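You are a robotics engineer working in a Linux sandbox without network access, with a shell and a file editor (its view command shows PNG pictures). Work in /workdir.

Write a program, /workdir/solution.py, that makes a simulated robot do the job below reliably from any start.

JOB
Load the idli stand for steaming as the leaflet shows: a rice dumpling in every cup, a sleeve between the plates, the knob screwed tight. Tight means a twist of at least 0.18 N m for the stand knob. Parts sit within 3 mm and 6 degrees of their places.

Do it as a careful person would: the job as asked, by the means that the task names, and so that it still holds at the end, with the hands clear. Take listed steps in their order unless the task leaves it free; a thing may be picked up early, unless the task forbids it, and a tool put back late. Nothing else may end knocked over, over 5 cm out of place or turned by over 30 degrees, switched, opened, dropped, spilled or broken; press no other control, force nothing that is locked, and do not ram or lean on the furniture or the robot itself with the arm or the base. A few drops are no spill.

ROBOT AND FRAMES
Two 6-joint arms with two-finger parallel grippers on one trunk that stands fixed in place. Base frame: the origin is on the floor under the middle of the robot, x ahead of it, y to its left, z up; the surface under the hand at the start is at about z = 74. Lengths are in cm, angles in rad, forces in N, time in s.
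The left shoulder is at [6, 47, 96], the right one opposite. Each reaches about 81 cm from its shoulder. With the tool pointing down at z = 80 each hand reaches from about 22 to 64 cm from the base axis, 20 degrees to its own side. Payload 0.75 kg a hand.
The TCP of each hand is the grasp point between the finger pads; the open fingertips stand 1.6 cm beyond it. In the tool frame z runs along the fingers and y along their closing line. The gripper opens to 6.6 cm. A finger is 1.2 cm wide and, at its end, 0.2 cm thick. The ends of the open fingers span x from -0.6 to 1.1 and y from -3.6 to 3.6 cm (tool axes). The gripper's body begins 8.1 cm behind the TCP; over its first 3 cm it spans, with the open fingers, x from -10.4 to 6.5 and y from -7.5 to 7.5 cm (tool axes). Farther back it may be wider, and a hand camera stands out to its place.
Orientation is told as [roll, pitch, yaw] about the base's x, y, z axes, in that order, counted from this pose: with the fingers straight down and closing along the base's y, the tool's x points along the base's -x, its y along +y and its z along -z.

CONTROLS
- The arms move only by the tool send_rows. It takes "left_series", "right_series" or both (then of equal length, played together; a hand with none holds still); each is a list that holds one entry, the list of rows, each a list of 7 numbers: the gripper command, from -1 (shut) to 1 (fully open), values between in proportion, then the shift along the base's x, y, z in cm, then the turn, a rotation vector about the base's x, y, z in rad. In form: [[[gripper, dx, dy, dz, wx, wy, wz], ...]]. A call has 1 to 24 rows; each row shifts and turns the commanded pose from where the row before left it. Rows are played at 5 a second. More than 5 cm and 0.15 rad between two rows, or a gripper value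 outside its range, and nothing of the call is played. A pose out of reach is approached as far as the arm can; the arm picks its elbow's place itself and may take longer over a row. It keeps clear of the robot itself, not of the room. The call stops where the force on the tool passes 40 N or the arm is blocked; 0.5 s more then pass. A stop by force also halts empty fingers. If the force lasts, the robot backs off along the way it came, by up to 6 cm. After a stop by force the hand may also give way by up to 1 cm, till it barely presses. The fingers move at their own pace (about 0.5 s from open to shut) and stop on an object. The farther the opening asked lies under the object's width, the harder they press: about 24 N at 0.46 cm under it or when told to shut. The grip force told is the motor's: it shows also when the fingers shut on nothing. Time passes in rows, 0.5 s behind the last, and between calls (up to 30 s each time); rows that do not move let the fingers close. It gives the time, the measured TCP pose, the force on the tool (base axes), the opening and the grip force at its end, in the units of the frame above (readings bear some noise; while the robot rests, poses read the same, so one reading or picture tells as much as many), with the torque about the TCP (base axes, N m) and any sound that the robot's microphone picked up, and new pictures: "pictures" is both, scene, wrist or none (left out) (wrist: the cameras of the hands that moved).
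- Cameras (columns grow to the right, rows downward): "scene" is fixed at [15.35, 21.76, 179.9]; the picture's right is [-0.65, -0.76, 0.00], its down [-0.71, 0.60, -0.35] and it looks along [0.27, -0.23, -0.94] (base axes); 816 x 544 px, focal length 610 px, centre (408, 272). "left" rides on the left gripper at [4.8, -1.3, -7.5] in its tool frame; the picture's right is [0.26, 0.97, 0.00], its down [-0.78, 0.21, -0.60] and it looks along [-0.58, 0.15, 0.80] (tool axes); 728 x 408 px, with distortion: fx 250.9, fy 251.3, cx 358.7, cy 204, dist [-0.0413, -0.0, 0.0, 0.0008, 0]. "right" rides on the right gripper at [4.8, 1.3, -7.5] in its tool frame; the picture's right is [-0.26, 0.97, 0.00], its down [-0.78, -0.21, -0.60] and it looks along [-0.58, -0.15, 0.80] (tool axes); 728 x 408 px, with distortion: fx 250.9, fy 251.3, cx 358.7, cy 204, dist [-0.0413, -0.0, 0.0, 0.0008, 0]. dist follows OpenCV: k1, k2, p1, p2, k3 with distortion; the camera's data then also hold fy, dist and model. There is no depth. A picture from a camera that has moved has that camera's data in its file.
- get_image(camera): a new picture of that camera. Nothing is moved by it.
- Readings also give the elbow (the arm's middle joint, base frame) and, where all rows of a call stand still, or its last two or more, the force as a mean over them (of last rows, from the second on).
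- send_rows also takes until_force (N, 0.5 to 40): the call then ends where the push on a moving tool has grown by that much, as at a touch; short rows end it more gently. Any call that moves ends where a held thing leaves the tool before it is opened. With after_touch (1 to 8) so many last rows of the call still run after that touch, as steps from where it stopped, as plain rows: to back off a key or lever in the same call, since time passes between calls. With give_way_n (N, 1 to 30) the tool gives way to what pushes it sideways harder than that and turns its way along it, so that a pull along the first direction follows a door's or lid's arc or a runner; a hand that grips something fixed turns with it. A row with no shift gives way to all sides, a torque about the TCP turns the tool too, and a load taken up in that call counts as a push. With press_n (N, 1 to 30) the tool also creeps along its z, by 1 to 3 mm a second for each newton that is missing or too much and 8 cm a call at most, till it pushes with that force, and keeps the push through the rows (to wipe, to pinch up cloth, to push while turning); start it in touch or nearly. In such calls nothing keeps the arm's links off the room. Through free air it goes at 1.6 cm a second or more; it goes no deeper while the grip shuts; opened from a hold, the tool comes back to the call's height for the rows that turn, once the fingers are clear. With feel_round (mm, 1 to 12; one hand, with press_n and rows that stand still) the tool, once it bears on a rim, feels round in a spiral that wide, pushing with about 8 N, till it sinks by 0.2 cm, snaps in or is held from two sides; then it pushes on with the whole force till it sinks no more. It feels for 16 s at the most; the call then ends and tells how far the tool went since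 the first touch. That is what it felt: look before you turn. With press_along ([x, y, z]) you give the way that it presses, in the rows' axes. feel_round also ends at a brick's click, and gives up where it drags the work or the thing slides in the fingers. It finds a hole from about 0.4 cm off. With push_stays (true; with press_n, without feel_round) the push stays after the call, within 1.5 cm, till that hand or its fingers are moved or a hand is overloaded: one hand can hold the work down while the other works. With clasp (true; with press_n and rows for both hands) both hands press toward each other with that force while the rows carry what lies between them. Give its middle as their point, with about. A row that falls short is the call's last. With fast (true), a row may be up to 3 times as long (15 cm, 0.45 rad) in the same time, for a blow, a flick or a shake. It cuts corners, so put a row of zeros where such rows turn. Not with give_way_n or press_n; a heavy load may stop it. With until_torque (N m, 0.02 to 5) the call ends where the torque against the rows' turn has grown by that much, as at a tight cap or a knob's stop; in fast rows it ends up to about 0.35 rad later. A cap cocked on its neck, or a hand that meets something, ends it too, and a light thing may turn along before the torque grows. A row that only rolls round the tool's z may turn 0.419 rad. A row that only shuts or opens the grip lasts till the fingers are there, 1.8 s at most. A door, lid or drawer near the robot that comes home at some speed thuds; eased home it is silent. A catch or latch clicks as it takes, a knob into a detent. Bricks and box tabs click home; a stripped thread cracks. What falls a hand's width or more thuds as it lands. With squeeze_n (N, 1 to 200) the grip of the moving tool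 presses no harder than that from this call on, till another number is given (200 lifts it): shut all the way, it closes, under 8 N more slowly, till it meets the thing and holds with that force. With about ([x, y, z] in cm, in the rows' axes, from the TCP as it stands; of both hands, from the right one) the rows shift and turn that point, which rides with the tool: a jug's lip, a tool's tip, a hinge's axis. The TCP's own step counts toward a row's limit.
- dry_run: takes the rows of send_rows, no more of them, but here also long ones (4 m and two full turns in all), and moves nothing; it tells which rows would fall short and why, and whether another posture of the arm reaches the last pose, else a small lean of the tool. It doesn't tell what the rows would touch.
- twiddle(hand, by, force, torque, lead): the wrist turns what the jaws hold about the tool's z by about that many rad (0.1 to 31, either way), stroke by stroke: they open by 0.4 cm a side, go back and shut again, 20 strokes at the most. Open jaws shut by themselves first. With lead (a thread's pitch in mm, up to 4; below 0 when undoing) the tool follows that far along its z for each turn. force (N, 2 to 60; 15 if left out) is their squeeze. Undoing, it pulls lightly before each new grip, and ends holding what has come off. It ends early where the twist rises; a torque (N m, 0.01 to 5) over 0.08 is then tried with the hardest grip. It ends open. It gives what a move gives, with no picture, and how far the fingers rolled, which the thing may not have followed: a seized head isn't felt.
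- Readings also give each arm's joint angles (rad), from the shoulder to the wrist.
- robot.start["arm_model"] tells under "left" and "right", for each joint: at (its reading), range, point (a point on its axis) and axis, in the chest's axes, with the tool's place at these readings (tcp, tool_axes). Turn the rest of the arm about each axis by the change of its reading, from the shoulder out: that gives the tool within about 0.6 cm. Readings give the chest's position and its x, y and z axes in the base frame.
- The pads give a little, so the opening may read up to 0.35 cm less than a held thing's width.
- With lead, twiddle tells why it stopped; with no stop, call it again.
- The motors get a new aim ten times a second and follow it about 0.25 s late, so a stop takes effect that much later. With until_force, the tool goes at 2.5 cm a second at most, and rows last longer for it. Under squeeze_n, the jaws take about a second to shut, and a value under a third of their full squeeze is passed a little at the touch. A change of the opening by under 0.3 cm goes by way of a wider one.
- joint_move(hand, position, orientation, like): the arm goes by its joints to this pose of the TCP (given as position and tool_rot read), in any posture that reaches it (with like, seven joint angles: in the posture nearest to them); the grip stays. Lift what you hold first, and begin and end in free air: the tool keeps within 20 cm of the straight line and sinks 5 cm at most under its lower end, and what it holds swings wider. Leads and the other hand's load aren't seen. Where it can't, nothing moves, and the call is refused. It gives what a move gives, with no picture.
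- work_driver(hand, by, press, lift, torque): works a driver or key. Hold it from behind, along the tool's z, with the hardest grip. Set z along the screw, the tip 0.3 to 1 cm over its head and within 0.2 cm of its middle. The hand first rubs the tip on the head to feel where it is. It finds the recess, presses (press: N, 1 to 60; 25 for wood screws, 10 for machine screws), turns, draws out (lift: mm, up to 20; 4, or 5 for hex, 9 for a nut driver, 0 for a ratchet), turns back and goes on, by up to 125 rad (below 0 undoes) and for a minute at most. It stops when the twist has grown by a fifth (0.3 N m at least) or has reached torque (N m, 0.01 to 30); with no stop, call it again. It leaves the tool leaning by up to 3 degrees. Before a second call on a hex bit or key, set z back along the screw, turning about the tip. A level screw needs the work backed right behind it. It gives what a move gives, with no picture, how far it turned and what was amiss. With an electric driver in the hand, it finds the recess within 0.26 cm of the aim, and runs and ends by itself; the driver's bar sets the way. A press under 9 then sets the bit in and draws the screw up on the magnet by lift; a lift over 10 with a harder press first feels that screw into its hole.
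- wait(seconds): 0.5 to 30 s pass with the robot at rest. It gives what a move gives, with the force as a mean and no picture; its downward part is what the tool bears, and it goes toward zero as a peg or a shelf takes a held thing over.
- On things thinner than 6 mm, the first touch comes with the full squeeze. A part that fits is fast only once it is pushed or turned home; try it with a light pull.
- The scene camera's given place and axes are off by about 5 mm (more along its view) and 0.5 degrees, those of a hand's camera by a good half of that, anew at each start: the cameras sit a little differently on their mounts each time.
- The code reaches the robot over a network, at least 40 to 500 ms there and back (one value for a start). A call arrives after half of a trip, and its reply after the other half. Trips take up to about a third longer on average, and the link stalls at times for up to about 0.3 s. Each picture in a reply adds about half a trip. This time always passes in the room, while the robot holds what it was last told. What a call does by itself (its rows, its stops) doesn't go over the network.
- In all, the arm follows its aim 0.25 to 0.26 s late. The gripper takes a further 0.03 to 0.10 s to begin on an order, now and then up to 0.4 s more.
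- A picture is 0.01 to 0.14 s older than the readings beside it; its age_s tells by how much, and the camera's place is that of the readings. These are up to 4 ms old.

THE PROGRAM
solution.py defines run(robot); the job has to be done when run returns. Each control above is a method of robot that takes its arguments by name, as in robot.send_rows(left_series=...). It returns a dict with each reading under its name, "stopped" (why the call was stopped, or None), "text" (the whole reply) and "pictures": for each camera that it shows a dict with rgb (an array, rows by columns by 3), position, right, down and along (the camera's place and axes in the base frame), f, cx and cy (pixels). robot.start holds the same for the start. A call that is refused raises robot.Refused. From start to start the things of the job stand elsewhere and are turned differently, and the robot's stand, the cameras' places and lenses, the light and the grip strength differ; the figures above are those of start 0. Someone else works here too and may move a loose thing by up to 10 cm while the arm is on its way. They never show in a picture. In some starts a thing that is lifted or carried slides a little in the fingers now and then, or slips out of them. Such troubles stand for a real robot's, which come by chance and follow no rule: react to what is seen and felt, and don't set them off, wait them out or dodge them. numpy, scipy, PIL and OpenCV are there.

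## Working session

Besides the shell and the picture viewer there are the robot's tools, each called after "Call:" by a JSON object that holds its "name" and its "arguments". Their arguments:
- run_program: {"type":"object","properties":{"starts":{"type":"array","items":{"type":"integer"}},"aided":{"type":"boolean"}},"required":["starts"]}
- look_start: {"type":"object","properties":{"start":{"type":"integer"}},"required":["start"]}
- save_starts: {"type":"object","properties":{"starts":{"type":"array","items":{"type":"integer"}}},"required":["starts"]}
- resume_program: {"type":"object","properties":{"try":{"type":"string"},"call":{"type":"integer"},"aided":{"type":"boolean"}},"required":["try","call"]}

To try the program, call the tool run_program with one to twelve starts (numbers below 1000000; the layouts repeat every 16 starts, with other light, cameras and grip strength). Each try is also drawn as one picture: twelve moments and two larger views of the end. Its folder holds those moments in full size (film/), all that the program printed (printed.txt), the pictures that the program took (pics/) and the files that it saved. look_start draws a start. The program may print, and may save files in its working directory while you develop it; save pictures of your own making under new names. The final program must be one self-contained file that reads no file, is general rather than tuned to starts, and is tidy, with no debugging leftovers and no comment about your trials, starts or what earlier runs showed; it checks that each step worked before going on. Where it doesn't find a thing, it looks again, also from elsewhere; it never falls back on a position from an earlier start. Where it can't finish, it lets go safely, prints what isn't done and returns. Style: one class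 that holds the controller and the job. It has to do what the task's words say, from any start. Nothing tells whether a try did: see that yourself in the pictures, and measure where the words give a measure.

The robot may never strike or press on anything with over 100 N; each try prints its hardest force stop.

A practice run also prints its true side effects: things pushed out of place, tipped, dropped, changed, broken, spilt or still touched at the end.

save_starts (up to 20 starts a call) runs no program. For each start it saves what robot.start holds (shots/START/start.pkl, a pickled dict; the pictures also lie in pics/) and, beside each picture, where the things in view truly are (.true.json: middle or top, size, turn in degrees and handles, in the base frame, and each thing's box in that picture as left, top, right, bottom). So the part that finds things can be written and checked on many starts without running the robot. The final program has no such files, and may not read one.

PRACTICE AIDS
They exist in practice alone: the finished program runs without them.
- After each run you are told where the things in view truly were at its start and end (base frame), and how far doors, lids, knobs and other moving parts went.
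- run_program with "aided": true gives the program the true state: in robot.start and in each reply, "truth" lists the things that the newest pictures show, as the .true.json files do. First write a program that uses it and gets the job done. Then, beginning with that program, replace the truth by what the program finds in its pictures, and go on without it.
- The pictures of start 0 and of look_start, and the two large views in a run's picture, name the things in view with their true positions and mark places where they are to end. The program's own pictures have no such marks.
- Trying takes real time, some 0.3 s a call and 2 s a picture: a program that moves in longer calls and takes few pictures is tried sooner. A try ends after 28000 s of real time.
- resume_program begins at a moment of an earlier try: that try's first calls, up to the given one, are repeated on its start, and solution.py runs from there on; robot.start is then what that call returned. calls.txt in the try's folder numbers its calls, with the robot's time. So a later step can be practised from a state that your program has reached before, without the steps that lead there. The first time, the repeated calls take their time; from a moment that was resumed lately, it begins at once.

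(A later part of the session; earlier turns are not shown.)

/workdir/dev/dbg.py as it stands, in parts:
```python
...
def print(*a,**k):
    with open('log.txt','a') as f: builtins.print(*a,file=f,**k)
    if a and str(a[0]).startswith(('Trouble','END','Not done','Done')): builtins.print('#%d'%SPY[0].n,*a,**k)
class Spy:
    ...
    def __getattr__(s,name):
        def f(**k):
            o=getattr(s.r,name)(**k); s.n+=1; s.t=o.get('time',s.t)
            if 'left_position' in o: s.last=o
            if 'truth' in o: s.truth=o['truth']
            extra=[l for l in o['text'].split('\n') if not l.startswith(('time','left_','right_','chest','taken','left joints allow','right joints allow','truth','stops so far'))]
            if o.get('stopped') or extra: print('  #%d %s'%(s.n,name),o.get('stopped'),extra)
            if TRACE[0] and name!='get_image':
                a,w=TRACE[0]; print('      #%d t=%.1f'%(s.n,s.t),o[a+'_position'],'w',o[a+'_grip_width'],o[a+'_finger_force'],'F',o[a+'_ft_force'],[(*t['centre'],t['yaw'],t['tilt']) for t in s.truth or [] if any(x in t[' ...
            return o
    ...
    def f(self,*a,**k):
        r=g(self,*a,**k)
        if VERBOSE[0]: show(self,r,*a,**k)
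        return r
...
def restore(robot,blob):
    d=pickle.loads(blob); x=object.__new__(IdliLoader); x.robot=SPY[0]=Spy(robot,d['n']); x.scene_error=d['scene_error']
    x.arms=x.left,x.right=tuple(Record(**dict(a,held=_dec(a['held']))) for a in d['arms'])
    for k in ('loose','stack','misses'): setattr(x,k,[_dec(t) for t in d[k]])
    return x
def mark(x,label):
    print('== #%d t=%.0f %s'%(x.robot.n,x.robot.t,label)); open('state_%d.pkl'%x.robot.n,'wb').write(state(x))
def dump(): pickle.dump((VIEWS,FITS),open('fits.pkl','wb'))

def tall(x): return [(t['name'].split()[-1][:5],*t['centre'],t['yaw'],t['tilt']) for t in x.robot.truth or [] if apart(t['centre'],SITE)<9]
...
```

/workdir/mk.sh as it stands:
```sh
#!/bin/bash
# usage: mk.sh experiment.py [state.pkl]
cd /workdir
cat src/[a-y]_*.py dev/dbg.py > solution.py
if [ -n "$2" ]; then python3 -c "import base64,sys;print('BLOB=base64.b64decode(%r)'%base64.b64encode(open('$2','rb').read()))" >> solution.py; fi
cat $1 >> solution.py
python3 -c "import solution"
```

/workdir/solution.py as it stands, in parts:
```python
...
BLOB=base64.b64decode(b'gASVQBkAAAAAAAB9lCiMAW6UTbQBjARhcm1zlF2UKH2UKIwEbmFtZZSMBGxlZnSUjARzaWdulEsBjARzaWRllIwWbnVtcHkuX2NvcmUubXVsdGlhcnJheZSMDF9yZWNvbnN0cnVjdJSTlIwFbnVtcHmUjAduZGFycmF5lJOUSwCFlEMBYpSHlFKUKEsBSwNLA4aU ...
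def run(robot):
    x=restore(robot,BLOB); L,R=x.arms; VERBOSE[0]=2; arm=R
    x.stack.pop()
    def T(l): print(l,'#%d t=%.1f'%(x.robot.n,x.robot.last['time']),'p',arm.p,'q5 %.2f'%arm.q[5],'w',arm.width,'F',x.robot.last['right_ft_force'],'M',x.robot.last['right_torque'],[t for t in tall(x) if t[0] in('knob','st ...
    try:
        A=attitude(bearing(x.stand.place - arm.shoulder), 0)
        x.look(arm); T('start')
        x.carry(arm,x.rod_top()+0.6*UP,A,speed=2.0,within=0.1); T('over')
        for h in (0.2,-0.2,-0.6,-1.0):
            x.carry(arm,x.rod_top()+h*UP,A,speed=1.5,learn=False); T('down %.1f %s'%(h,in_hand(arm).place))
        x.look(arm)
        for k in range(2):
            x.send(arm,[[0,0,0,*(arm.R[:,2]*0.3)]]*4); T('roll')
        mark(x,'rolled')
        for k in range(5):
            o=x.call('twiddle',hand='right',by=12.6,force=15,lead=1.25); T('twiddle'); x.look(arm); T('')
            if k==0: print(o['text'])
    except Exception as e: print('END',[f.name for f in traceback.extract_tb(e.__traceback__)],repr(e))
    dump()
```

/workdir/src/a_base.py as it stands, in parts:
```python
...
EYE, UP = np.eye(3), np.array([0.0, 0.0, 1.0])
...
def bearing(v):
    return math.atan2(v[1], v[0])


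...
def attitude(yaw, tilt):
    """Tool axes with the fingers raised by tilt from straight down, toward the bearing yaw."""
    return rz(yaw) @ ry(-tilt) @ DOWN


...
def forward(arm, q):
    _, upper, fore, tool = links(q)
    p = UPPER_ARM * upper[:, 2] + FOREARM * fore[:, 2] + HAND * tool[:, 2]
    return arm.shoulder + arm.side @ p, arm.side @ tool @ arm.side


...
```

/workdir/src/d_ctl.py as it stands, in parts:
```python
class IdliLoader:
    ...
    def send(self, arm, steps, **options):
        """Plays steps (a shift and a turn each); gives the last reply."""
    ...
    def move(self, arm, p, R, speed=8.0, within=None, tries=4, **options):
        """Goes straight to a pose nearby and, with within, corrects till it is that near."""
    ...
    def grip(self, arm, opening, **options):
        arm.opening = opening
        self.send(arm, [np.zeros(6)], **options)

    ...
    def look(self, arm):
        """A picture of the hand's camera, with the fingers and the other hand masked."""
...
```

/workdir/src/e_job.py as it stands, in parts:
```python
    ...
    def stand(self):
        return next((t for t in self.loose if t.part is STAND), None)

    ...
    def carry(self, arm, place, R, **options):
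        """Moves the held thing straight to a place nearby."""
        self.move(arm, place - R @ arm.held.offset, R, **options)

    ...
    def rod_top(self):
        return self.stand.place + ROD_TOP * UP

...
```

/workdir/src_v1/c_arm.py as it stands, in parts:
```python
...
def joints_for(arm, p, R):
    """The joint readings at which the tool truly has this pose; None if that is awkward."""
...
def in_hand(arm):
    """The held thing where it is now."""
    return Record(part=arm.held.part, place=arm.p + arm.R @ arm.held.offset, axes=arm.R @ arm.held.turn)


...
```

```bash
cd /workdir; cut -c1-420 runs/019_start1/log.txt | grep -v " move "; cat runs/019_start1/printed.txt | head
```

```text
start #437 t=803.4 p [30.74 -1.71 94.38] q5 0.04 w 3.04 F [-0.5, -0.3, -0.8] M [0.04, -0.03, 0.01] [('stand', 30.7, -1.9, 82.2, -107.0, 0), ('plate', 30.7, -2.0, 77.4, 62.0, 0), ('plate', 30.7, -1.9, 82.4, 106.0, 0), ('plate', 30.7, -1.9, 87.4, 61.0, 0)]
over #439 t=806.0 p [30.8  -1.83 93.73] q5 0.04 w 3.03 F [2.9, 5.4, 0.5] M [-0.11, -0.02, 0.0] [('stand', 30.7, -1.9, 82.2, -107.0, 0), ('plate', 30.7, -2.0, 77.4, 62.0, 0), ('plate', 30.7, -1.9, 82.4, 106.0, 0), ('plate', 30.7, -1.9, 87.4, 61.0, 0)]
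down 0.2 [30.65 -1.92 90.51] #440 t=807.2 p [30.73 -1.84 93.41] q5 0.04 w 3.03 F [2.2, 4.4, -0.4] M [-0.12, 0.07, -0.02] [('stand', 30.7, -1.9, 82.2, -107.0, 0), ('plate', 30.7, -2.0, 77.4, 62.0, 0), ('plate', 30.7, -1.9, 82.4, 106.0, 0), ('plate', 30.7, -1.9, 87.4, 61.0, 0)]
down -0.2 [30.64 -1.88 90.03] #441 t=808.3 p [30.72 -1.81 92.93] q5 0.04 w 3.03 F [0.0, 0.7, 1.1] M [-0.08, 0.0, -0.03] [('stand', 30.7, -1.9, 82.2, -107.0, 0), ('plate', 30.7, -2.0, 77.4, 62.0, 0), ('plate', 30.7, -1.9, 82.4, 106.0, 0), ('plate', 30.7, -1.9, 87.4, 61.0, 0)]
down -0.6 [30.71 -1.92 89.75] #442 t=809.4 p [30.79 -1.84 92.66] q5 0.04 w 3.03 F [1.4, 1.0, 1.3] M [-0.08, 0.01, 0.01] [('stand', 30.7, -1.9, 82.2, -107.0, 0), ('plate', 30.7, -2.0, 77.4, 62.0, 0), ('plate', 30.7, -1.9, 82.4, 106.0, 0), ('plate', 30.7, -1.9, 87.4, 61.0, 0)]
down -1.0 [30.76 -1.89 89.59] #443 t=810.7 p [30.84 -1.82 92.5 ] q5 0.04 w 3.03 F [0.4, -1.8, 14.5] M [0.0, 0.14, -0.05] [('stand', 30.7, -1.9, 82.2, -107.0, 0), ('plate', 30.7, -2.0, 77.4, 62.0, 0), ('plate', 30.7, -1.9, 82.4, 106.0, 0), ('plate', 30.7, -1.9, 87.4, 61.0, 0)]
roll #445 t=812.5 p [30.91 -1.84 92.41] q5 1.20 w 3.05 F [-1.6, -4.6, 2.9] M [0.49, -0.04, 0.02] [('stand', 30.7, -1.9, 82.2, -107.0, 0), ('plate', 30.7, -2.0, 77.4, 62.0, 0), ('plate', 30.7, -1.9, 82.4, 106.0, 0), ('plate', 30.7, -1.9, 87.4, 61.0, 0)]
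roll #446 t=814.2 p [30.88 -1.87 92.24] q5 2.39 w 3.0 F [-1.9, -7.1, 1.0] M [0.22, -0.3, 0.03] [('stand', 30.7, -1.9, 82.2, -107.0, 0), ('plate', 30.7, -2.0, 77.4, 62.0, 0), ('plate', 30.7, -1.9, 82.4, 106.0, 0), ('plate', 30.7, -1.9, 87.4, 61.0, 0)]
== #446 t=814 rolled
  #447 twiddle the grip shut on nothing ['fingers rolled: 3.316', 'strokes: 2', 'stopped: the grip shut on nothing']
twiddle #447 t=893.6 p [30.59 -2.47 89.14] q5 3.06 w 2.17 F [-0.8, 4.1, 1.9] M [-0.39, -0.38, 0.02] [('stand', 30.8, -2.0, 82.2, -108.0, 0), ('plate', 30.8, -2.1, 77.4, 61.0, 0), ('plate', 30.7, -2.0, 82.4, 105.0, 0), ('plate', 30.7, -2.0, 87.4, 48.0, 0)]
 #448 t=893.6 p [30.59 -2.5  89.13] q5 3.06 w 2.17 F [-0.8, 4.1, 1.9] M [-0.39, -0.38, 0.02] [('stand', 30.8, -2.0, 82.2, -108.0, 0), ('plate', 30.8, -2.1, 77.4, 61.0, 0), ('plate', 30.7, -2.0, 82.4, 105.0, 0), ('plate', 30.8, -2.0, 87.4, 47.0, 0)]
time: 893.6
left_position: [21.82, 26.04, 101.6]
left_tool_rot: [0.073, -0.002, -0.971]
left_ft_force: [-0.7, 0.1, -0.3]
left_mean force: [0.32, 0.07, 0.21]
left_torque: [0.02, -0.01, -0.02]
left_grip_width: 3.59
left_finger_force: 0.0
left_joint angles: [0.979, -0.307, 0.0, 2.04, -0.073, 1.408, 0.019]
left_elbow: [4.03, 49.78, 126.48]
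right_position: [30.53, -1.88, 89.05]
right_tool_rot: [0.031, -0.204, -1.974]
right_ft_force: [-0.8, 4.1, 1.9]
right_mean force: [-0.19, 3.95, 1.64]
right_torque: [-0.39, -0.38, 0.02]
right_grip_width: 2.17
right_finger_force: 13.9
right_joint angles: [1.091, 0.796, 0.0, 0.915, -0.047, 1.632, 3.063]
right_elbow: [17.76, -24.16, 112.53]
chest position: [-0.02, 0.03, 96.0]
chest axes: [[1.0, 0.0, 0.0001], [0.0, 1.0, -0.0001], [-0.0001, 0.0001, 1.0]]
fingers rolled: 3.316
strokes: 2
stopped: the grip shut on nothing
  #449 twiddle None ['fingers rolled: 0.908', 'strokes: 2']
twiddle #449 t=957.8 p [30.69 -2.17 90.02] q5 3.06 w 6.61 F [1.8, 3.8, -0.7] M [-0.06, 0.04, -0.02] [('stand', 30.7, -1.9, 82.2, -108.0, 0), ('plate', 30.7, -2.0, 77.4, 60.0, 0), ('plate', 30.6, -1.9, 82.4, 104.0, 0), ('plate', 30.6, -2.0, 87.4, 59.0, 0)]
 #450 t=957.8 p [30.66 -2.17 90.04] q5 3.06 w 6.61 F [1.8, 3.8, -0.7] M [-0.06, 0.04, -0.02] [('stand', 30.7, -1.9, 82.2, -108.0, 0), ('plate', 30.7, -2.0, 77.4, 60.0, 0), ('plate', 30.6, -1.9, 82.4, 104.0, 0), ('plate', 30.6, -2.0, 87.4, 59.0, 0)]
  #451 twiddle the grip shut on nothing ['fingers rolled: 0.035', 'strokes: 2', 'stopped: the grip shut on nothing']
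twiddle #451 t=1022.2 p [30.43 -2.33 89.26] q5 1.49 w 2.35 F [1.4, 4.5, 2.0] M [0.31, -0.24, -0.01] [('stand', 30.4, -2.3, 82.2, -108.0, 0), ('plate', 30.4, -2.3, 77.4, 60.0, 0), ('plate', 30.4, -2.3, 82.4, 104.0, 0), ('plate', 30.4, -2.4, 87.4, 92.0, 0)]
 #452 t=1022.2 p [30.43 -2.32 89.25] q5 1.49 w 2.35 F [1.4, 4.5, 2.0] M [0.31, -0.24, -0.01] [('stand', 30.4, -2.3, 82.2, -108.0, 0), ('plate', 30.4, -2.3, 77.4, 60.0, 0), ('plate', 30.4, -2.3, 82.4, 104.0, 0), ('plate', 30.4, -2.4, 87.4, 92.0, 0)]
  #453 twiddle None ['fingers rolled: 5.393', 'strokes: 9']
twiddle #453 t=1093.8 p [30.18 -2.41 89.57] q5 1.82 w 3.42 F [-0.5, -1.5, 0.2] M [0.05, 0.01, -0.01] [('stand', 29.9, -2.4, 82.2, -124.0, 0), ('plate', 29.9, -2.5, 77.4, 44.0, 0), ('plate', 29.9, -2.4, 82.4, 87.0, 0), ('plate', 29.9, -2.4, 87.4, 74.0, 0)]
 #454 t=1093.8 p [30.14 -2.39 89.56] q5 1.82 w 3.42 F [-0.5, -1.5, 0.2] M [0.05, 0.01, -0.01] [('stand', 29.9, -2.4, 82.2, -124.0, 0), ('plate', 29.9, -2.5, 77.4, 44.0, 0), ('plate', 29.9, -2.4, 82.4, 87.0, 0), ('plate', 29.9, -2.4, 87.4, 74.0, 0)]
  #455 twiddle None ['fingers rolled: 9.268', 'strokes: 6']
twiddle #455 t=1175.9 p [29.54 -2.6  88.96] q5 2.72 w 6.59 F [-0.2, -0.3, 1.3] M [-0.03, -0.02, 0.04] [('stand', 29.4, -2.4, 82.2, -133.0, 0), ('plate', 29.4, -2.5, 77.4, 35.0, 0), ('plate', 29.4, -2.4, 82.4, 77.0, 0), ('plate', 29.5, -2.5, 87.4, -6.0, 1)]
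 #456 t=1175.9 p [29.53 -2.59 88.97] q5 2.73 w 6.59 F [-0.2, -0.3, 1.3] M [-0.03, -0.02, 0.04] [('stand', 29.4, -2.4, 82.2, -133.0, 0), ('plate', 29.4, -2.5, 77.4, 35.0, 0), ('plate', 29.4, -2.4, 82.4, 77.0, 0), ('plate', 29.4, -2.5, 87.4, -6.0, 1)]
```

View /workdir/runs/019_start1/film.png

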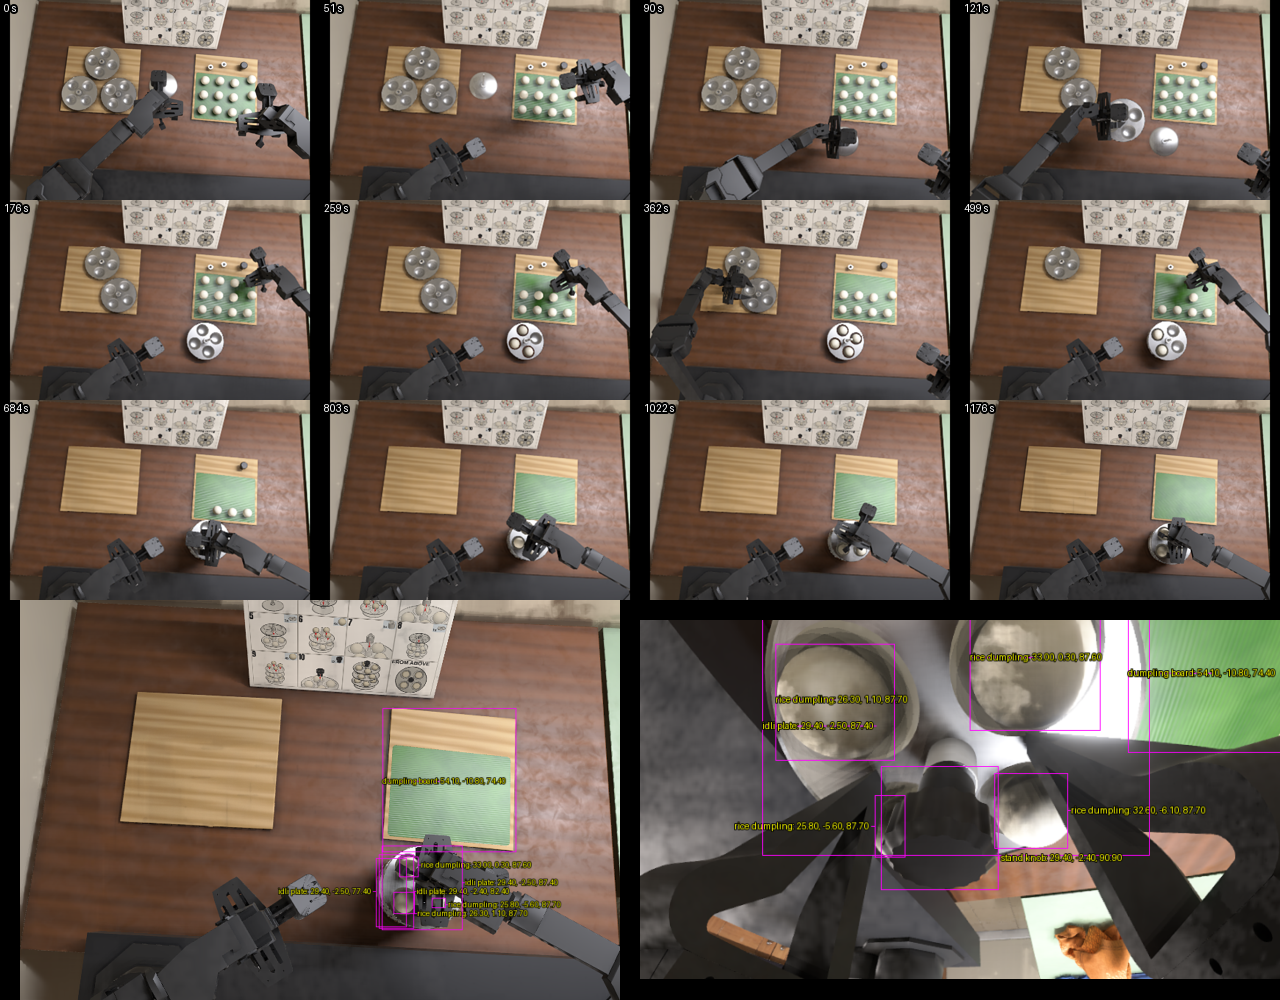

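```bash
cd /workdir && cat > dev/e11.py <<'EOF'
def run(robot):
    x=restore(robot,BLOB); L,R=x.arms; VERBOSE[0]=1; arm=R
    x.stack.pop()
    def T(l):
        o=x.robot.last; a=tall(x)
        print(l,'#%d t=%.1f'%(x.robot.n,o['time']),arm.p,'q5 %.3f/%.3f'%(arm.q[5],arm.command[5]),'w',arm.width,'F',o['right_ft_force'],'M',o['right_torque'][2],[t[1:] for t in a if t[0] in('knob','stand')],[t[4] for t in a if t[0]=='plate'])
    def roll(to,rate=0.4,**k):
        by=to-arm.command[5]; n=int(abs(by)/rate)+1; ax=forward(arm,arm.command)[1][:,2]
        o=x.send(arm,[np.r_[0,0,0,ax*by/n]]*n,**k)
        if o['stopped']: arm.command=arm.q.copy()
        else: arm.command=np.r_[arm.command[:5],to]
        return o['stopped']
    try:
        A=attitude(bearing(x.stand.place - arm.shoulder), 0)
        x.look(L); T('start'); print([t['name'] for t in x.robot.truth])
        x.carry(arm,x.rod_top()+0.6*UP,A,speed=2.0,within=0.1); T('over')
        for h in (0.2,-0.2,-0.6,-0.8):
            x.carry(arm,x.rod_top()+h*UP,A,speed=1.5,learn=False); T('down %.1f %s'%(h,in_hand(arm).place))
        p0=arm.p.copy(); arm.held=None; arm.load=0
        for k in range(14):
            s=roll(2.7,until_torque=0.12); T('stroke %d'%k)
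            if s: break
            x.grip(arm,4.0); roll(-2.7); T('   back')
            p0[2]-=0.08
            q=joints_for(arm,np.r_[p0],arm.R)
            x.move(arm,p0,arm.R,speed=2.0,learn=False,relax=True); x.grip(arm,0); T('   shut')
        x.look(L); mark(x,'snug')
        for k in range(8):
            if arm.command[5]>2.9: break
            roll(arm.command[5]+0.06); T('tight %d'%k)
        x.look(L)
    except Exception as e: print('END',[f.name for f in traceback.extract_tb(e.__traceback__)],repr(e))
    dump()
EOF
./mk.sh dev/e11.py runs/017_start1/state_436.pkl
```

```text
(no output)
```

Call:
{"name": "resume_program", "arguments": {"try": "017_start1", "call": 436, "aided": true}}

```text
start 1: the program ran to its end; ended at 897 s after 53 calls; force stops 0; side effects: is knob is still touched; picture: runs/020_start1/film.png
truly, at the start (base frame, cm): idli stand middle [54.2, 16.6, 82.2], turned -86.0 degrees; idli plate middle [48.5, 52.5, 76.5], turned 90.0 degrees; rice dumpling middle [44.0, -0.4, 76.6], turned 88.0 degrees; rice dumpling middle [44.0, -6.8, 76.6], turned 138.0 degrees; rice dumpling middle [43.4, -13.2, 76.6], turned -172.0 degrees; rice dumpling middle [43.5, -19.6, 76.6], turned -122.0 degrees; spacer sleeve middle [63.1, -3.8, 75.8], turned -91.0 degrees; idli plate middle [48.5, 35.5, 76.5], turned 107.0 degrees; rice dumpling middle [50.4, -1.0, 76.6], turned 108.0 degrees; rice dumpling middle [50.5, -7.4, 76.6], turned 158.0 degrees; rice dumpling middle [49.9, -13.8, 76.6], turned -152.0 degrees; rice dumpling middle [51.3, -21.8, 76.6], turned 31.0 degrees; spacer sleeve middle [64.7, -9.7, 75.8], turned 88.0 degrees; idli plate middle [62.7, 44.0, 76.5], turned 124.0 degrees; rice dumpling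 middle [56.9, -1.6, 76.6], turned 128.0 degrees; rice dumpling middle [57.0, -8.0, 76.6], turned 178.0 degrees
truly, at the end (base frame, cm): idli stand middle [30.6, -1.9, 82.2], turned -125.0 degrees; idli plate middle [30.6, -1.9, 77.4], turned 43.0 degrees; rice dumpling middle [30.7, 2.6, 87.6], turned 27.0 degrees; rice dumpling middle [35.0, -2.1, 87.7], turned 60.0 degrees; rice dumpling middle [26.0, -1.7, 87.7], turned -179.0 degrees; rice dumpling middle [30.3, -6.2, 87.7], turned -155.0 degrees; idli plate middle [30.5, -1.8, 82.4], turned 88.0 degrees; rice dumpling middle [33.8, 1.2, 82.7], turned 35.0 degrees; idli plate middle [30.6, -1.8, 87.4], turned 42.0 degrees; rice dumpling middle [30.7, 2.7, 77.7], turned -9.0 degrees; stand knob middle [30.6, -1.9, 90.6], turned 173.0 degrees; dumpling board middle [54.1, -10.8, 74.4], turned -92.0 degrees
```

```bash
cd /workdir; cut -c1-300 runs/020_start1/log.txt
```

```text
start #437 t=803.4 [30.73 -1.71 94.36] q5 0.039/0.042 w 3.04 F [-0.3, -1.1, -1.2] M 0.0 [(30.7, -1.9, 82.2, -107.0, 0), (30.7, -1.8, 93.2, -148.0, 0)] [62.0, 106.0, 61.0]
['idli stand', 'idli plate', 'rice dumpling', 'rice dumpling', 'rice dumpling', 'rice dumpling', 'idli plate', 'rice dumpling', 'idli plate', 'stand knob', 'dumpling board']
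over #439 t=806.0 [30.77 -1.81 93.72] q5 0.036/0.037 w 3.03 F [3.3, 4.8, 0.5] M 0.04 [(30.7, -1.9, 82.2, -107.0, 0), (30.7, -1.9, 92.5, -147.0, 0)] [62.0, 106.0, 61.0]
down 0.2 [30.62 -1.91 90.51] #440 t=807.2 [30.72 -1.83 93.41] q5 0.037/0.046 w 3.03 F [3.5, 5.1, -0.1] M -0.01 [(30.7, -1.9, 82.2, -107.0, 0), (30.6, -1.9, 92.3, -148.0, 0)] [62.0, 106.0, 61.0]
down -0.2 [30.68 -1.96 90.05] #441 t=808.3 [30.77 -1.88 92.95] q5 0.041/0.046 w 3.03 F [0.9, 0.9, 1.0] M -0.01 [(30.7, -1.9, 82.2, -107.0, 0), (30.7, -2.0, 91.8, -148.0, 0)] [62.0, 106.0, 61.0]
down -0.6 [30.7  -1.92 89.73] #442 t=809.4 [30.78 -1.85 92.64] q5 0.043/0.046 w 3.03 F [1.7, 2.1, 1.0] M -0.01 [(30.7, -1.9, 82.2, -107.0, 0), (30.7, -1.9, 91.5, -148.0, 0)] [62.0, 106.0, 61.0]
down -0.8 [30.75 -1.88 89.61] #443 t=810.4 [30.83 -1.81 92.51] q5 0.041/0.039 w 3.03 F [-1.3, -6.7, -0.1] M -0.02 [(30.7, -1.9, 82.2, -107.0, 0), (30.7, -1.9, 91.3, -148.0, 0)] [62.0, 106.0, 61.0]
stroke 0 #444 t=812.9 [30.78 -1.89 92.45] q5 2.692/2.700 w 3.03 F [-3.6, -8.0, 0.8] M 0.04 [(30.7, -1.9, 82.2, -107.0, 0), (30.7, -1.9, 91.3, 60.0, 0)] [62.0, 106.0, 61.0]
   back #446 t=817.9 [30.72 -1.7  92.4 ] q5 -2.692/-2.700 w 4.04 F [-1.5, -4.7, -0.3] M -0.01 [(30.7, -1.9, 82.2, -107.0, 0), (30.7, -1.9, 91.3, 60.0, 0)] [62.0, 106.0, 61.0]
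   shut #448 t=820.6 [30.89 -1.84 92.44] q5 -2.693/-2.692 w 3.01 F [-1.1, -2.4, -0.5] M 0.04 [(30.7, -1.9, 82.2, -106.0, 0), (30.7, -1.9, 91.3, 60.0, 0)] [62.0, 107.0, 61.0]
stroke 1 #449 t=824.1 [30.8  -1.79 92.35] q5 2.685/2.700 w 2.98 F [1.2, 1.0, 0.1] M 0.05 [(30.7, -1.9, 82.2, -107.0, 0), (30.7, -1.9, 91.2, 112.0, 0)] [62.0, 106.0, 61.0]
   back #451 t=828.8 [30.78 -1.81 92.43] q5 -2.690/-2.700 w 3.99 F [-0.5, -1.7, 0.1] M -0.02 [(30.7, -1.9, 82.2, -107.0, 0), (30.7, -1.9, 91.2, 111.0, 0)] [62.0, 106.0, 61.0]
   shut #453 t=831.6 [30.83 -1.81 92.21] q5 -2.688/-2.688 w 2.98 F [-1.1, -0.6, 0.2] M 0.01 [(30.7, -1.9, 82.2, -107.0, 0), (30.7, -1.9, 91.2, 111.0, 0)] [62.0, 106.0, 61.0]
stroke 2 #454 t=835.1 [30.78 -1.9  92.14] q5 2.683/2.700 w 2.98 F [-2.2, -4.0, -4.5] M 0.06 [(30.7, -2.0, 82.2, -108.0, 0), (30.7, -2.0, 91.1, 164.0, 0)] [61.0, 105.0, 60.0]
   back #456 t=839.8 [30.8  -1.86 92.26] q5 -2.688/-2.700 w 3.98 F [-0.2, 2.6, -0.3] M -0.03 [(30.7, -2.0, 82.2, -108.0, 0), (30.7, -2.0, 91.1, 164.0, 0)] [61.0, 105.0, 60.0]
   shut #458 t=842.4 [30.86 -1.85 92.42] q5 -2.688/-2.686 w 3.01 F [0.5, -0.3, 2.8] M -0.02 [(30.7, -2.0, 82.2, -108.0, 0), (30.7, -2.0, 91.1, 164.0, 0)] [61.0, 105.0, 60.0]
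stroke 3 #459 t=845.9 [30.85 -1.9  92.34] q5 2.681/2.700 w 3.01 F [1.4, -1.6, -0.1] M 0.05 [(30.8, -2.0, 82.2, -107.0, 0), (30.8, -2.1, 91.0, -142.0, 0)] [61.0, 106.0, 61.0]
   back #461 t=850.5 [30.85 -1.89 92.46] q5 -2.693/-2.700 w 4.02 F [-1.1, -3.9, -0.8] M 0.01 [(30.8, -2.0, 82.2, -107.0, 0), (30.8, -2.0, 91.0, -143.0, 0)] [61.0, 106.0, 61.0]
   shut #463 t=853.1 [30.94 -1.94 92.27] q5 -2.688/-2.689 w 3.06 F [0.3, -2.3, -0.7] M 0.05 [(30.8, -2.0, 82.2, -107.0, 0), (30.8, -2.0, 91.0, -143.0, 0)] [61.0, 106.0, 61.0]
stroke 4 #464 t=856.7 [30.83 -1.91 92.24] q5 2.685/2.700 w 3.06 F [1.8, 0.2, 0.5] M 0.03 [(30.8, -2.0, 82.2, -108.0, 0), (30.8, -2.0, 90.9, -90.0, 0)] [60.0, 105.0, 60.0]
   back #466 t=861.3 [30.79 -1.86 92.29] q5 -2.686/-2.700 w 3.94 F [-1.0, -1.5, -0.5] M 0.01 [(30.8, -2.0, 82.2, -108.0, 0), (30.8, -2.0, 90.9, -91.0, 0)] [60.0, 105.0, 60.0]
   shut #468 t=863.9 [30.84 -1.91 92.03] q5 -2.683/-2.683 w 3.0 F [-1.8, -3.8, -0.3] M 0.07 [(30.8, -2.0, 82.2, -108.0, 0), (30.8, -2.0, 90.9, -91.0, 0)] [60.0, 105.0, 60.0]
stroke 5 #469 t=867.4 [30.86 -1.89 91.99] q5 2.686/2.700 w 2.99 F [-0.7, -4.0, -2.0] M 0.04 [(30.8, -1.9, 82.2, -108.0, 0), (30.8, -1.9, 90.8, -40.0, 0)] [60.0, 105.0, 60.0]
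   back #471 t=872.1 [30.81 -1.82 92.06] q5 -2.686/-2.700 w 3.98 F [0.7, -0.3, 0.1] M 0.02 [(30.8, -1.9, 82.2, -108.0, 0), (30.8, -1.9, 90.7, -41.0, 0)] [60.0, 105.0, 60.0]
   shut #473 t=874.7 [30.91 -1.83 92.23] q5 -2.686/-2.684 w 2.99 F [-0.6, -0.5, 1.4] M 0.03 [(30.8, -1.9, 82.2, -108.0, 0), (30.8, -1.9, 90.8, -39.0, 0)] [60.0, 105.0, 60.0]
stroke 6 #474 t=878.4 [30.91 -1.87 92.15] q5 2.691/2.700 w 2.99 F [-0.5, -2.8, -0.3] M 0.06 [(30.8, -2.0, 82.2, -108.0, 0), (30.8, -2.0, 90.6, 13.0, 0)] [60.0, 105.0, 60.0]
   back #476 t=883.1 [30.88 -1.84 92.2 ] q5 -2.690/-2.700 w 3.99 F [-1.5, -2.7, -0.6] M 0.02 [(30.8, -2.0, 82.2, -108.0, 0), (30.8, -2.0, 90.6, 13.0, 0)] [60.0, 105.0, 60.0]
   shut #478 t=885.7 [30.89 -1.9  91.77] q5 -2.681/-2.686 w 3.02 F [-0.7, -2.9, -0.9] M -0.02 [(30.8, -2.0, 82.2, -108.0, 0), (30.8, -2.0, 90.6, 14.0, 0)] [60.0, 105.0, 60.0]
  #479 send_rows stopped in row 10 (right hand): the torque grew by the amount asked; the commanded pose is now the measured one ['stopped in row 10 (right hand): the torque grew by the amount asked; the commanded pose is now the measured one']
stroke 7 #479 t=888.5 [30.68 -1.73 91.74] q5 0.501/0.501 w 3.01 F [-2.8, -0.3, 0.4] M -0.14 [(30.6, -1.8, 82.2, -122.0, 0), (30.6, -1.8, 90.6, -167.0, 0)] [47.0, 91.0, 46.0]
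== #480 t=888 snug
tight 0 #481 t=889.7 [30.68 -1.73 91.73] q5 0.528/0.561 w 3.01 F [-1.3, 1.0, -0.3] M 0.21 [(30.6, -1.8, 82.2, -122.0, 0), (30.6, -1.8, 90.6, -168.0, 0)] [47.0, 92.0, 46.0]
tight 1 #482 t=890.6 [30.67 -1.72 91.73] q5 0.584/0.621 w 3.01 F [-1.8, -1.2, -0.2] M 0.23 [(30.6, -1.8, 82.2, -122.0, 0), (30.6, -1.8, 90.6, -172.0, 0)] [47.0, 91.0, 46.0]
tight 2 #483 t=891.6 [30.68 -1.73 91.73] q5 0.642/0.681 w 3.01 F [0.6, 2.6, 2.8] M 0.24 [(30.6, -1.8, 82.2, -122.0, 0), (30.6, -1.8, 90.6, -175.0, 0)] [47.0, 91.0, 46.0]
tight 3 #484 t=892.5 [30.68 -1.72 91.74] q5 0.702/0.741 w 2.98 F [-0.9, -0.1, -0.2] M 0.26 [(30.6, -1.8, 82.2, -122.0, 0), (30.6, -1.8, 90.6, -178.0, 0)] [47.0, 91.0, 46.0]
tight 4 #485 t=893.4 [30.7  -1.75 91.72] q5 0.758/0.801 w 2.98 F [0.0, 1.9, 1.0] M 0.29 [(30.6, -1.8, 82.2, -122.0, 0), (30.6, -1.8, 90.6, -180.0, 0)] [46.0, 91.0, 46.0]
tight 5 #486 t=894.3 [30.71 -1.76 91.73] q5 0.821/0.861 w 2.98 F [-1.6, -0.4, -0.8] M 0.25 [(30.6, -1.8, 82.2, -123.0, 0), (30.6, -1.8, 90.6, 179.0, 0)] [46.0, 90.0, 45.0]
tight 6 #487 t=895.2 [30.64 -1.8  91.72] q5 0.879/0.921 w 2.97 F [-1.2, 0.3, 0.7] M 0.3 [(30.6, -1.9, 82.2, -125.0, 0), (30.6, -1.9, 90.6, 176.0, 0)] [43.0, 88.0, 43.0]
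tight 7 #488 t=896.2 [30.67 -1.79 91.71] q5 0.945/0.981 w 2.97 F [0.2, 1.3, 0.3] M 0.32 [(30.6, -1.9, 82.2, -125.0, 0), (30.6, -1.9, 90.6, 173.0, 0)] [43.0, 88.0, 42.0]
```

```bash
cd /workdir && sed -n '/^== #57 /,/^== #178 /p' runs/017_start3/l.txt | grep -v "None$" | cut -c1-260 | tail -52
```

```text
    #90 plate [31.12 -2.11 75.8 ] ('d', [0.31, 0.01, -0.17], 'q 0.61 seen 1.00', [-0.0, 0.1, 14.8])
    #90 plate [31.12 -2.11 75.8 ] ('d', [0.31, 0.01, -0.17], 'q 0.61 seen 1.00', [-0.0, 0.1, 14.8])
T [('stand', 30.8, -2.0, 82.2, -82.0, 0), ('plate', 30.9, -2.1, 77.4, 61.0, 0)]
== #90 t=160 add_dumpling
    #93 dumpling [ 58.58 -23.05  74.88] ('d', [1.24, 0.14, 0.09], 'q 0.96 seen 1.00', [-0.0, 0.0, -0.0])
T [('stand', 30.8, -2.0, 82.2, -82.0, 0), ('plate', 30.9, -2.1, 77.4, 61.0, 0)]
Trouble: the dumpling was not gripped well.
== #98 t=175 recover
    #105 plate [31.42 -2.1  75.8 ] ('d', [-0.16, -0.08, -0.17], 'q 0.86 seen 1.00', [0.5, 0.4, 15.7])
    #107 plate [31.42 -2.1  75.8 ] ('d', [-0.02, -0.0, -0.19], 'q 0.63 seen 0.99', [-0.2, 0.1, 14.8])
    #107 plate [31.42 -2.1  75.8 ] ('d', [-0.02, -0.0, -0.19], 'q 0.63 seen 0.99', [-0.2, 0.1, 14.8])
T [('stand', 30.8, -2.0, 82.2, -82.0, 0), ('plate', 30.9, -2.1, 77.4, 61.0, 0)]
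== #107 t=190 add_dumpling
    #110 dumpling [ 64.04 -22.37  74.88] ('d', [-0.09, 0.01, 0.08], 'q 0.94 seen 1.00', [-0.0, -0.0, 0.0])
   took dumpling [ 63.95 -22.36  74.95] yaw 23 tilt 12 w 3.54 []
    #120 dumpling [30.19  1.97 79.45] ('d', [-0.13, 0.09, -0.02], 'q 0.82 seen 0.65', [-0.7, -0.2, -49.2])
    #120 plate [31.4 -2.1 75.8] ('d', [-0.12, -0.18, -0.29], 'q 0.68 seen 0.51', [0.0, 0.2, 16.0])
    #120 plate [31.4 -2.1 75.8] ('d', [-0.12, -0.17, -0.3], 'q 0.69 seen 0.51', [0.2, 0.2, 16.1])
    #127 plate [31.28 -2.27 75.8 ] ('d', [0.0, 0.07, -0.14], 'q 0.64 seen 0.91', [0.2, -0.2, 16.0])
    #127 plate [31.28 -2.27 75.8 ] ('d', [0.0, 0.07, -0.14], 'q 0.64 seen 0.91', [0.2, -0.2, 16.0])
    #127 dumpling [30.05  2.12 75.91] ('d', [0.05, -0.02, 0.04], 'q 0.86 seen 1.00', [-0.0, -0.0, 0.0])
T [('stand', 30.8, -2.0, 82.2, -82.0, 0), ('plate', 30.9, -2.1, 77.4, 61.0, 0)]
== #127 t=225 add_dumpling
    #130 dumpling [ 58.34 -10.25  74.89] ('d', [-0.1, -0.06, 0.02], 'q 0.97 seen 1.00', [-0.0, 0.0, -0.0])
   took dumpling [ 58.24 -10.3   74.91] yaw 50 tilt 20 w 3.58 [(51.4, -9.9, 76.6, 161.0, 0), (57.5, -3.7, 76.6, 131.0, 0), (57.7, -10.3, 78.8, -178.0, 1)]
    #139 dumpling [35.52 -0.87 79.44] ('d', [0.02, -0.03, 0.02], 'q 0.91 seen 0.68', [0.1, 0.3, 97.9])
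    #139 plate [31.28 -2.21 75.8 ] ('d', [-0.04, -0.06, -0.2], 'q 0.75 seen 0.47', [0.2, -0.1, 15.7])
    #139 plate [31.28 -2.21 75.8 ] ('d', [-0.04, -0.06, -0.2], 'q 0.75 seen 0.47', [0.2, -0.1, 15.7])
    #145 dumpling [35.58 -1.05 75.85] ('d', [0.05, 0.01, -0.01], 'q 0.96 seen 1.00', [-0.0, -0.0, -0.0])
T [('stand', 30.8, -2.0, 82.2, -82.0, 0), ('plate', 30.9, -2.1, 77.4, 61.0, 0), ('dumpl', 35.3, -0.9, 77.7, -81.0, 0)]
== #145 t=253 add_dumpling
    #148 dumpling [ 58.14 -16.64  74.92] ('d', [-0.09, -0.04, 0.06], 'q 0.97 seen 1.00', [-0.0, 0.0, -0.0])
   took dumpling [ 58.05 -16.68  74.98] yaw 30 tilt 12 w 3.59 [(51.2, -16.3, 76.6, -149.0, 0), (51.6, -22.7, 76.6, -99.0, 0)]
    #155 dumpling [32.41 -6.66 80.29] ('d', [0.0, 0.0, -0.12], 'q 0.93 seen 0.65', [0.1, -0.3, 26.7])
    #155 plate [31.25 -2.27 75.8 ] ('d', [0.04, -0.01, -0.16], 'q 0.69 seen 0.43', [-0.1, -0.2, 15.8])
    #155 plate [31.25 -2.27 75.8 ] ('d', [0.02, 0.15, -0.27], 'q 0.57 seen 0.43', [-0.2, -0.2, 16.5])
    #160 dumpling [32.51 -6.62 75.89] ('d', [0.07, -0.1, 0.12], 'q 0.87 seen 1.00', [0.0, -0.0, 0.0])
T [('stand', 30.8, -2.0, 82.2, -82.0, 0), ('plate', 30.9, -2.1, 77.4, 61.0, 0), ('dumpl', 35.3, -0.9, 77.7, -81.0, 0)]
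== #160 t=278 add_dumpling
    #163 dumpling [57.93 -3.86 74.88] ('d', [-0.16, -0.05, 0.06], 'q 0.97 seen 1.00', [-0.0, 0.0, -0.0])
   took dumpling [57.76 -3.91 74.94] yaw 25 tilt 28 w 3.5 [(51.0, -3.5, 76.6, 111.0, 0), (51.4, -9.9, 76.6, 161.0, 0), (57.6, -3.7, 80.3, 130.0, 0)]
    #173 dumpling [26.93 -3.53 80.09] ('d', [-0.04, -0.03, -0.04], 'q 0.89 seen 0.62', [0.6, -0.6, 39.9])
    #173 plate [31.29 -2.28 75.8 ] ('d', [-0.0, -0.03, -0.15], 'q 0.81 seen 0.45', [-0.3, -0.1, 15.8])
    #173 plate [31.29 -2.28 75.8 ] ('d', [-0.0, -0.03, -0.15], 'q 0.82 seen 0.45', [-0.3, -0.1, 15.8])
    #178 plate [31.29 -2.31 75.8 ] ('d', [0.13, 0.27, -0.19], 'q 0.79 seen 0.66', [-0.2, 0.1, 21.7])
    #178 plate [31.29 -2.31 75.8 ] ('d', [0.14, 0.28, -0.19], 'q 0.81 seen 0.66', [-0.2, -0.0, 22.1])
    #178 dumpling [35.6  -0.35 75.86] ('d', [0.3, -0.01, 0.08], 'q 0.74 seen 1.00', [0.0, 0.0, 0.0])
    #178 dumpling [29.74  2.13 75.86] ('d', [-0.02, -0.02, 0.04], 'q 0.83 seen 1.00', [-0.0, -0.0, 0.0])
    #178 dumpling [33.12 -6.21 75.86] ('d', [0.12, -0.15, 0.06], 'q 0.75 seen 1.00', [0.0, -0.0, 0.0])
    #178 dumpling [27.25 -3.73 75.86] ('d', [-0.24, 0.17, 0.08], 'q 0.83 seen 1.00', [-0.0, -0.0, 0.0])
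T [('stand', 30.8, -2.0, 82.2, -82.0, 0), ('plate', 30.9, -2.0, 77.4, 67.0, 0), ('dumpl', 26.6, -3.4, 77.7, 171.0, 0), ('dumpl', 35.4, -0.3, 77.7, -74.0, 0)]
== #178 t=309 add_sleeve
```

```bash
cd /workdir && grep -h -B3 -A12 "stopped in row" runs/017_start6/l.txt | grep -v "dumpling\|plate \[" | cut -c1-250; echo ======; grep -h -B3 -A42 "#792 send" runs/017_start3/l.txt | grep -v "dumpling \[\|plate \[" | cut -c1-250; echo =====; grep -h -E "sleeve \[.* 9[0-9]\.|took sleeve" runs/017_start[346]/l.txt | grep -A1 took | grep -v "^--" | cut -c1-150 | awk 'NR%2==0' | head -30
```

```text
== #372 t=641 add_sleeve
    #376 sleeve [ 30. -22.  74.] ('d', [0.1, -0.02, 0.04], 'q 0.80 seen 1.00', [0.2, 0.1, 0.0])
   took sleeve [ 30.1  -22.02  74.04] yaw 136 tilt 42 w 1.92 [(30.2, -21.7, 78.1, -157.0, 0)]
  #381 send_rows stopped in row 7 (right hand): the held thing left the tool; the commanded pose is now the measured one ['stopped in row 7 (right hand): the held thing left the tool; the commanded pose is now the measured one']
T [('stand', 31.0, -2.1, 82.2, -102.0, 0), ('plate', 31.0, -2.1, 77.4, 61.0, 0), ('plate', 31.0, -2.1, 82.4, 106.0, 0), ('dumpl', 27.2, 0.1, 82.7, 81.0, 0), ('dumpl', 33.3, 2.0, 82.7, 173.0, 0), ('dumpl', 28.7, -5.9, 82.7, -124.0, 0), ('dumpl', 34.8,
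Trouble: the right arm was stopped.
== #381 t=657 recover
    #391 sleeve [31.1  -2.38 83.99] None
T [('stand', 31.0, -2.1, 82.2, -102.0, 0), ('plate', 31.0, -2.1, 77.4, 61.0, 0), ('plate', 31.0, -2.1, 82.4, 106.0, 0), ('dumpl', 27.2, 0.1, 82.7, 81.0, 0), ('dumpl', 33.3, 2.0, 82.7, 173.0, 0), ('dumpl', 28.7, -5.9, 82.7, -124.0, 0), ('dumpl', 34.8,
======
== #783 t=1292 add_sleeve
    #787 sleeve [ 30. -22.  74.] ('d', [0.55, 0.08, -0.1], 'q 0.73 seen 1.00', [0.1, 0.1, -0.0])
   took sleeve [ 30.55 -21.92  73.9 ] yaw 136 tilt 42 w 1.95 [(30.1, -21.5, 77.8, -156.0, 1)]
  #792 send_rows stopped in row 10 (right hand): the held thing left the tool; the commanded pose is now the measured one ['stopped in row 10 (right hand): the held thing left the tool; the commanded pose is now the measured one']
T [('stand', 30.8, -2.3, 82.2, -82.0, 0), ('plate', 30.9, -2.3, 77.4, 67.0, 0), ('plate', 30.8, -2.3, 82.4, -68.0, 0), ('dumpl', 29.1, -6.2, 82.7, 127.0, 0), ('dumpl', 35.0, -3.9, 82.7, -122.0, 0), ('dumpl', 26.9, -0.5, 82.7, -171.0, 0), ('dumpl', 32
Trouble: the right arm was stopped.
== #792 t=1308 recover
    #802 sleeve [31.18 -2.44 83.94] None
    #804 sleeve [31.26 -2.53 83.97] None
T [('stand', 30.8, -2.3, 82.2, -82.0, 0), ('plate', 30.9, -2.3, 77.4, 67.0, 0), ('plate', 30.8, -2.3, 82.4, -68.0, 0), ('dumpl', 29.1, -6.2, 82.7, 127.0, 0), ('dumpl', 35.0, -3.9, 82.7, -122.0, 0), ('dumpl', 26.9, -0.5, 82.7, -171.0, 0), ('dumpl', 32
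== #804 t=1328 add_sleeve
    #815 sleeve [ 66.73 -16.22  74.82] None
T [('stand', 30.8, -2.3, 82.2, -82.0, 0), ('plate', 30.9, -2.3, 77.4, 67.0, 0), ('plate', 30.8, -2.3, 82.4, -68.0, 0), ('dumpl', 29.1, -6.2, 82.7, 127.0, 0), ('dumpl', 35.0, -3.9, 82.7, -122.0, 0), ('dumpl', 26.9, -0.5, 82.7, -171.0, 0), ('dumpl', 32
Trouble: the sleeve is not where it was.
== #815 t=1348 recover
    #824 sleeve [31.21 -2.42 83.93] None
T [('stand', 30.8, -2.3, 82.2, -82.0, 0), ('plate', 30.9, -2.3, 77.4, 67.0, 0), ('plate', 30.8, -2.3, 82.4, -68.0, 0), ('dumpl', 29.1, -6.2, 82.7, 127.0, 0), ('dumpl', 35.0, -3.9, 82.7, -122.0, 0), ('dumpl', 26.9, -0.5, 82.7, -171.0, 0), ('dumpl', 32
== #824 t=1363 add_sleeve
    #835 sleeve [ 66.81 -16.22  74.81] None
T [('stand', 30.8, -2.3, 82.2, -82.0, 0), ('plate', 30.9, -2.3, 77.4, 67.0, 0), ('plate', 30.8, -2.3, 82.4, -68.0, 0), ('dumpl', 29.1, -6.2, 82.7, 127.0, 0), ('dumpl', 35.0, -3.9, 82.7, -122.0, 0), ('dumpl', 26.9, -0.5, 82.7, -171.0, 0), ('dumpl', 32
Trouble: the sleeve is not where it was.
== #835 t=1385 end
=====
    #198 sleeve [31.54 -1.96 92.24] ('d', [-0.0, -0.16, -0.01], 'q 0.76 seen 0.43', [0.3, -0.1, 58.0])
    #417 sleeve [31.29 -2.39 92.07] ('d', [0.01, -0.1, -0.06], 'q 0.87 seen 0.41', [0.0, 0.2, 52.8])
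    #484 sleeve [31.46 -2.27 92.16] ('d', [0.01, 0.17, -0.08], 'q 0.80 seen 0.43', [-0.3, -0.2, -47.9])
    #537 sleeve [31.28 -2.36 92.1 ] ('d', [0.0, 0.1, -0.03], 'q 0.75 seen 0.39', [-0.3, -0.3, -47.7])
    #616 sleeve [31.18 -2.35 92.03] ('d', [-0.01, 0.08, -0.01], 'q 0.76 seen 0.43', [-0.2, 0.1, -47.8])
    #677 sleeve [31.34 -2.4  91.96] ('d', [0.01, 0.16, -0.05], 'q 0.81 seen 0.43', [-0.4, -0.2, -47.8])
    #715 sleeve [31.24 -2.32 92.02] ('d', [0.01, 0.13, -0.2], 'q 0.81 seen 0.45', [-0.5, -0.2, -47.7])
    #756 sleeve [31.25 -2.29 92.08] ('d', [0.02, 0.17, -0.0], 'q 0.76 seen 0.39', [0.2, -0.1, -47.7])
   took sleeve [ 64.76 -17.43  74.85] yaw -18 tilt 54 w 1.95 [(63.9, -8.6, 75.8, 133.0, 0), (64.7, -17.7, 78.6, 92.0, 1)]
   took sleeve [ 30.38 -21.96  73.86] yaw 136 tilt 42 w 1.96 [(30.4, -21.9, 78.1, -112.0, 0)]
   took sleeve [ 30.21 -21.84  73.84] yaw 136 tilt 42 w 1.98 [(30.3, -21.7, 78.0, -112.0, 0)]
   took sleeve [ 30.24 -22.17  73.85] yaw 136 tilt 42 w 1.94 [(30.4, -22.0, 77.9, -111.0, 0)]
   took sleeve [ 30.05 -21.87  73.88] yaw 136 tilt 42 w 1.94 [(30.1, -21.8, 77.9, -111.0, 0)]
   took sleeve [ 30.22 -21.83  73.87] yaw 136 tilt 42 w 1.92 [(30.3, -21.8, 78.0, -110.0, 1)]
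   took sleeve [63.93 -8.57 74.88] yaw 34 tilt 42 w 2.05 [(63.8, -8.8, 78.6, 134.0, 1)]
   took sleeve [ 30.29 -22.09  73.87] yaw 136 tilt 42 w 1.95 [(30.3, -22.0, 77.9, -112.0, 1)]
   took sleeve [ 64.83 -13.65  74.94] yaw -0 tilt 42 w 2.13 [(64.9, -6.5, 75.8, 89.0, 0), (64.7, -13.5, 77.5, 89.0, 2)]
   took sleeve [64.96 -6.7  74.94] yaw 34 tilt 45 w 2.07 [(64.7, -6.6, 78.3, 89.0, 0)]
   took sleeve [ 30.05 -22.04  74.05] yaw 136 tilt 42 w 2.04 [(30.1, -21.8, 78.1, -166.0, 0)]
   took sleeve [ 30.1  -22.02  74.04] yaw 136 tilt 42 w 1.92 [(30.2, -21.7, 78.1, -157.0, 0)]
```

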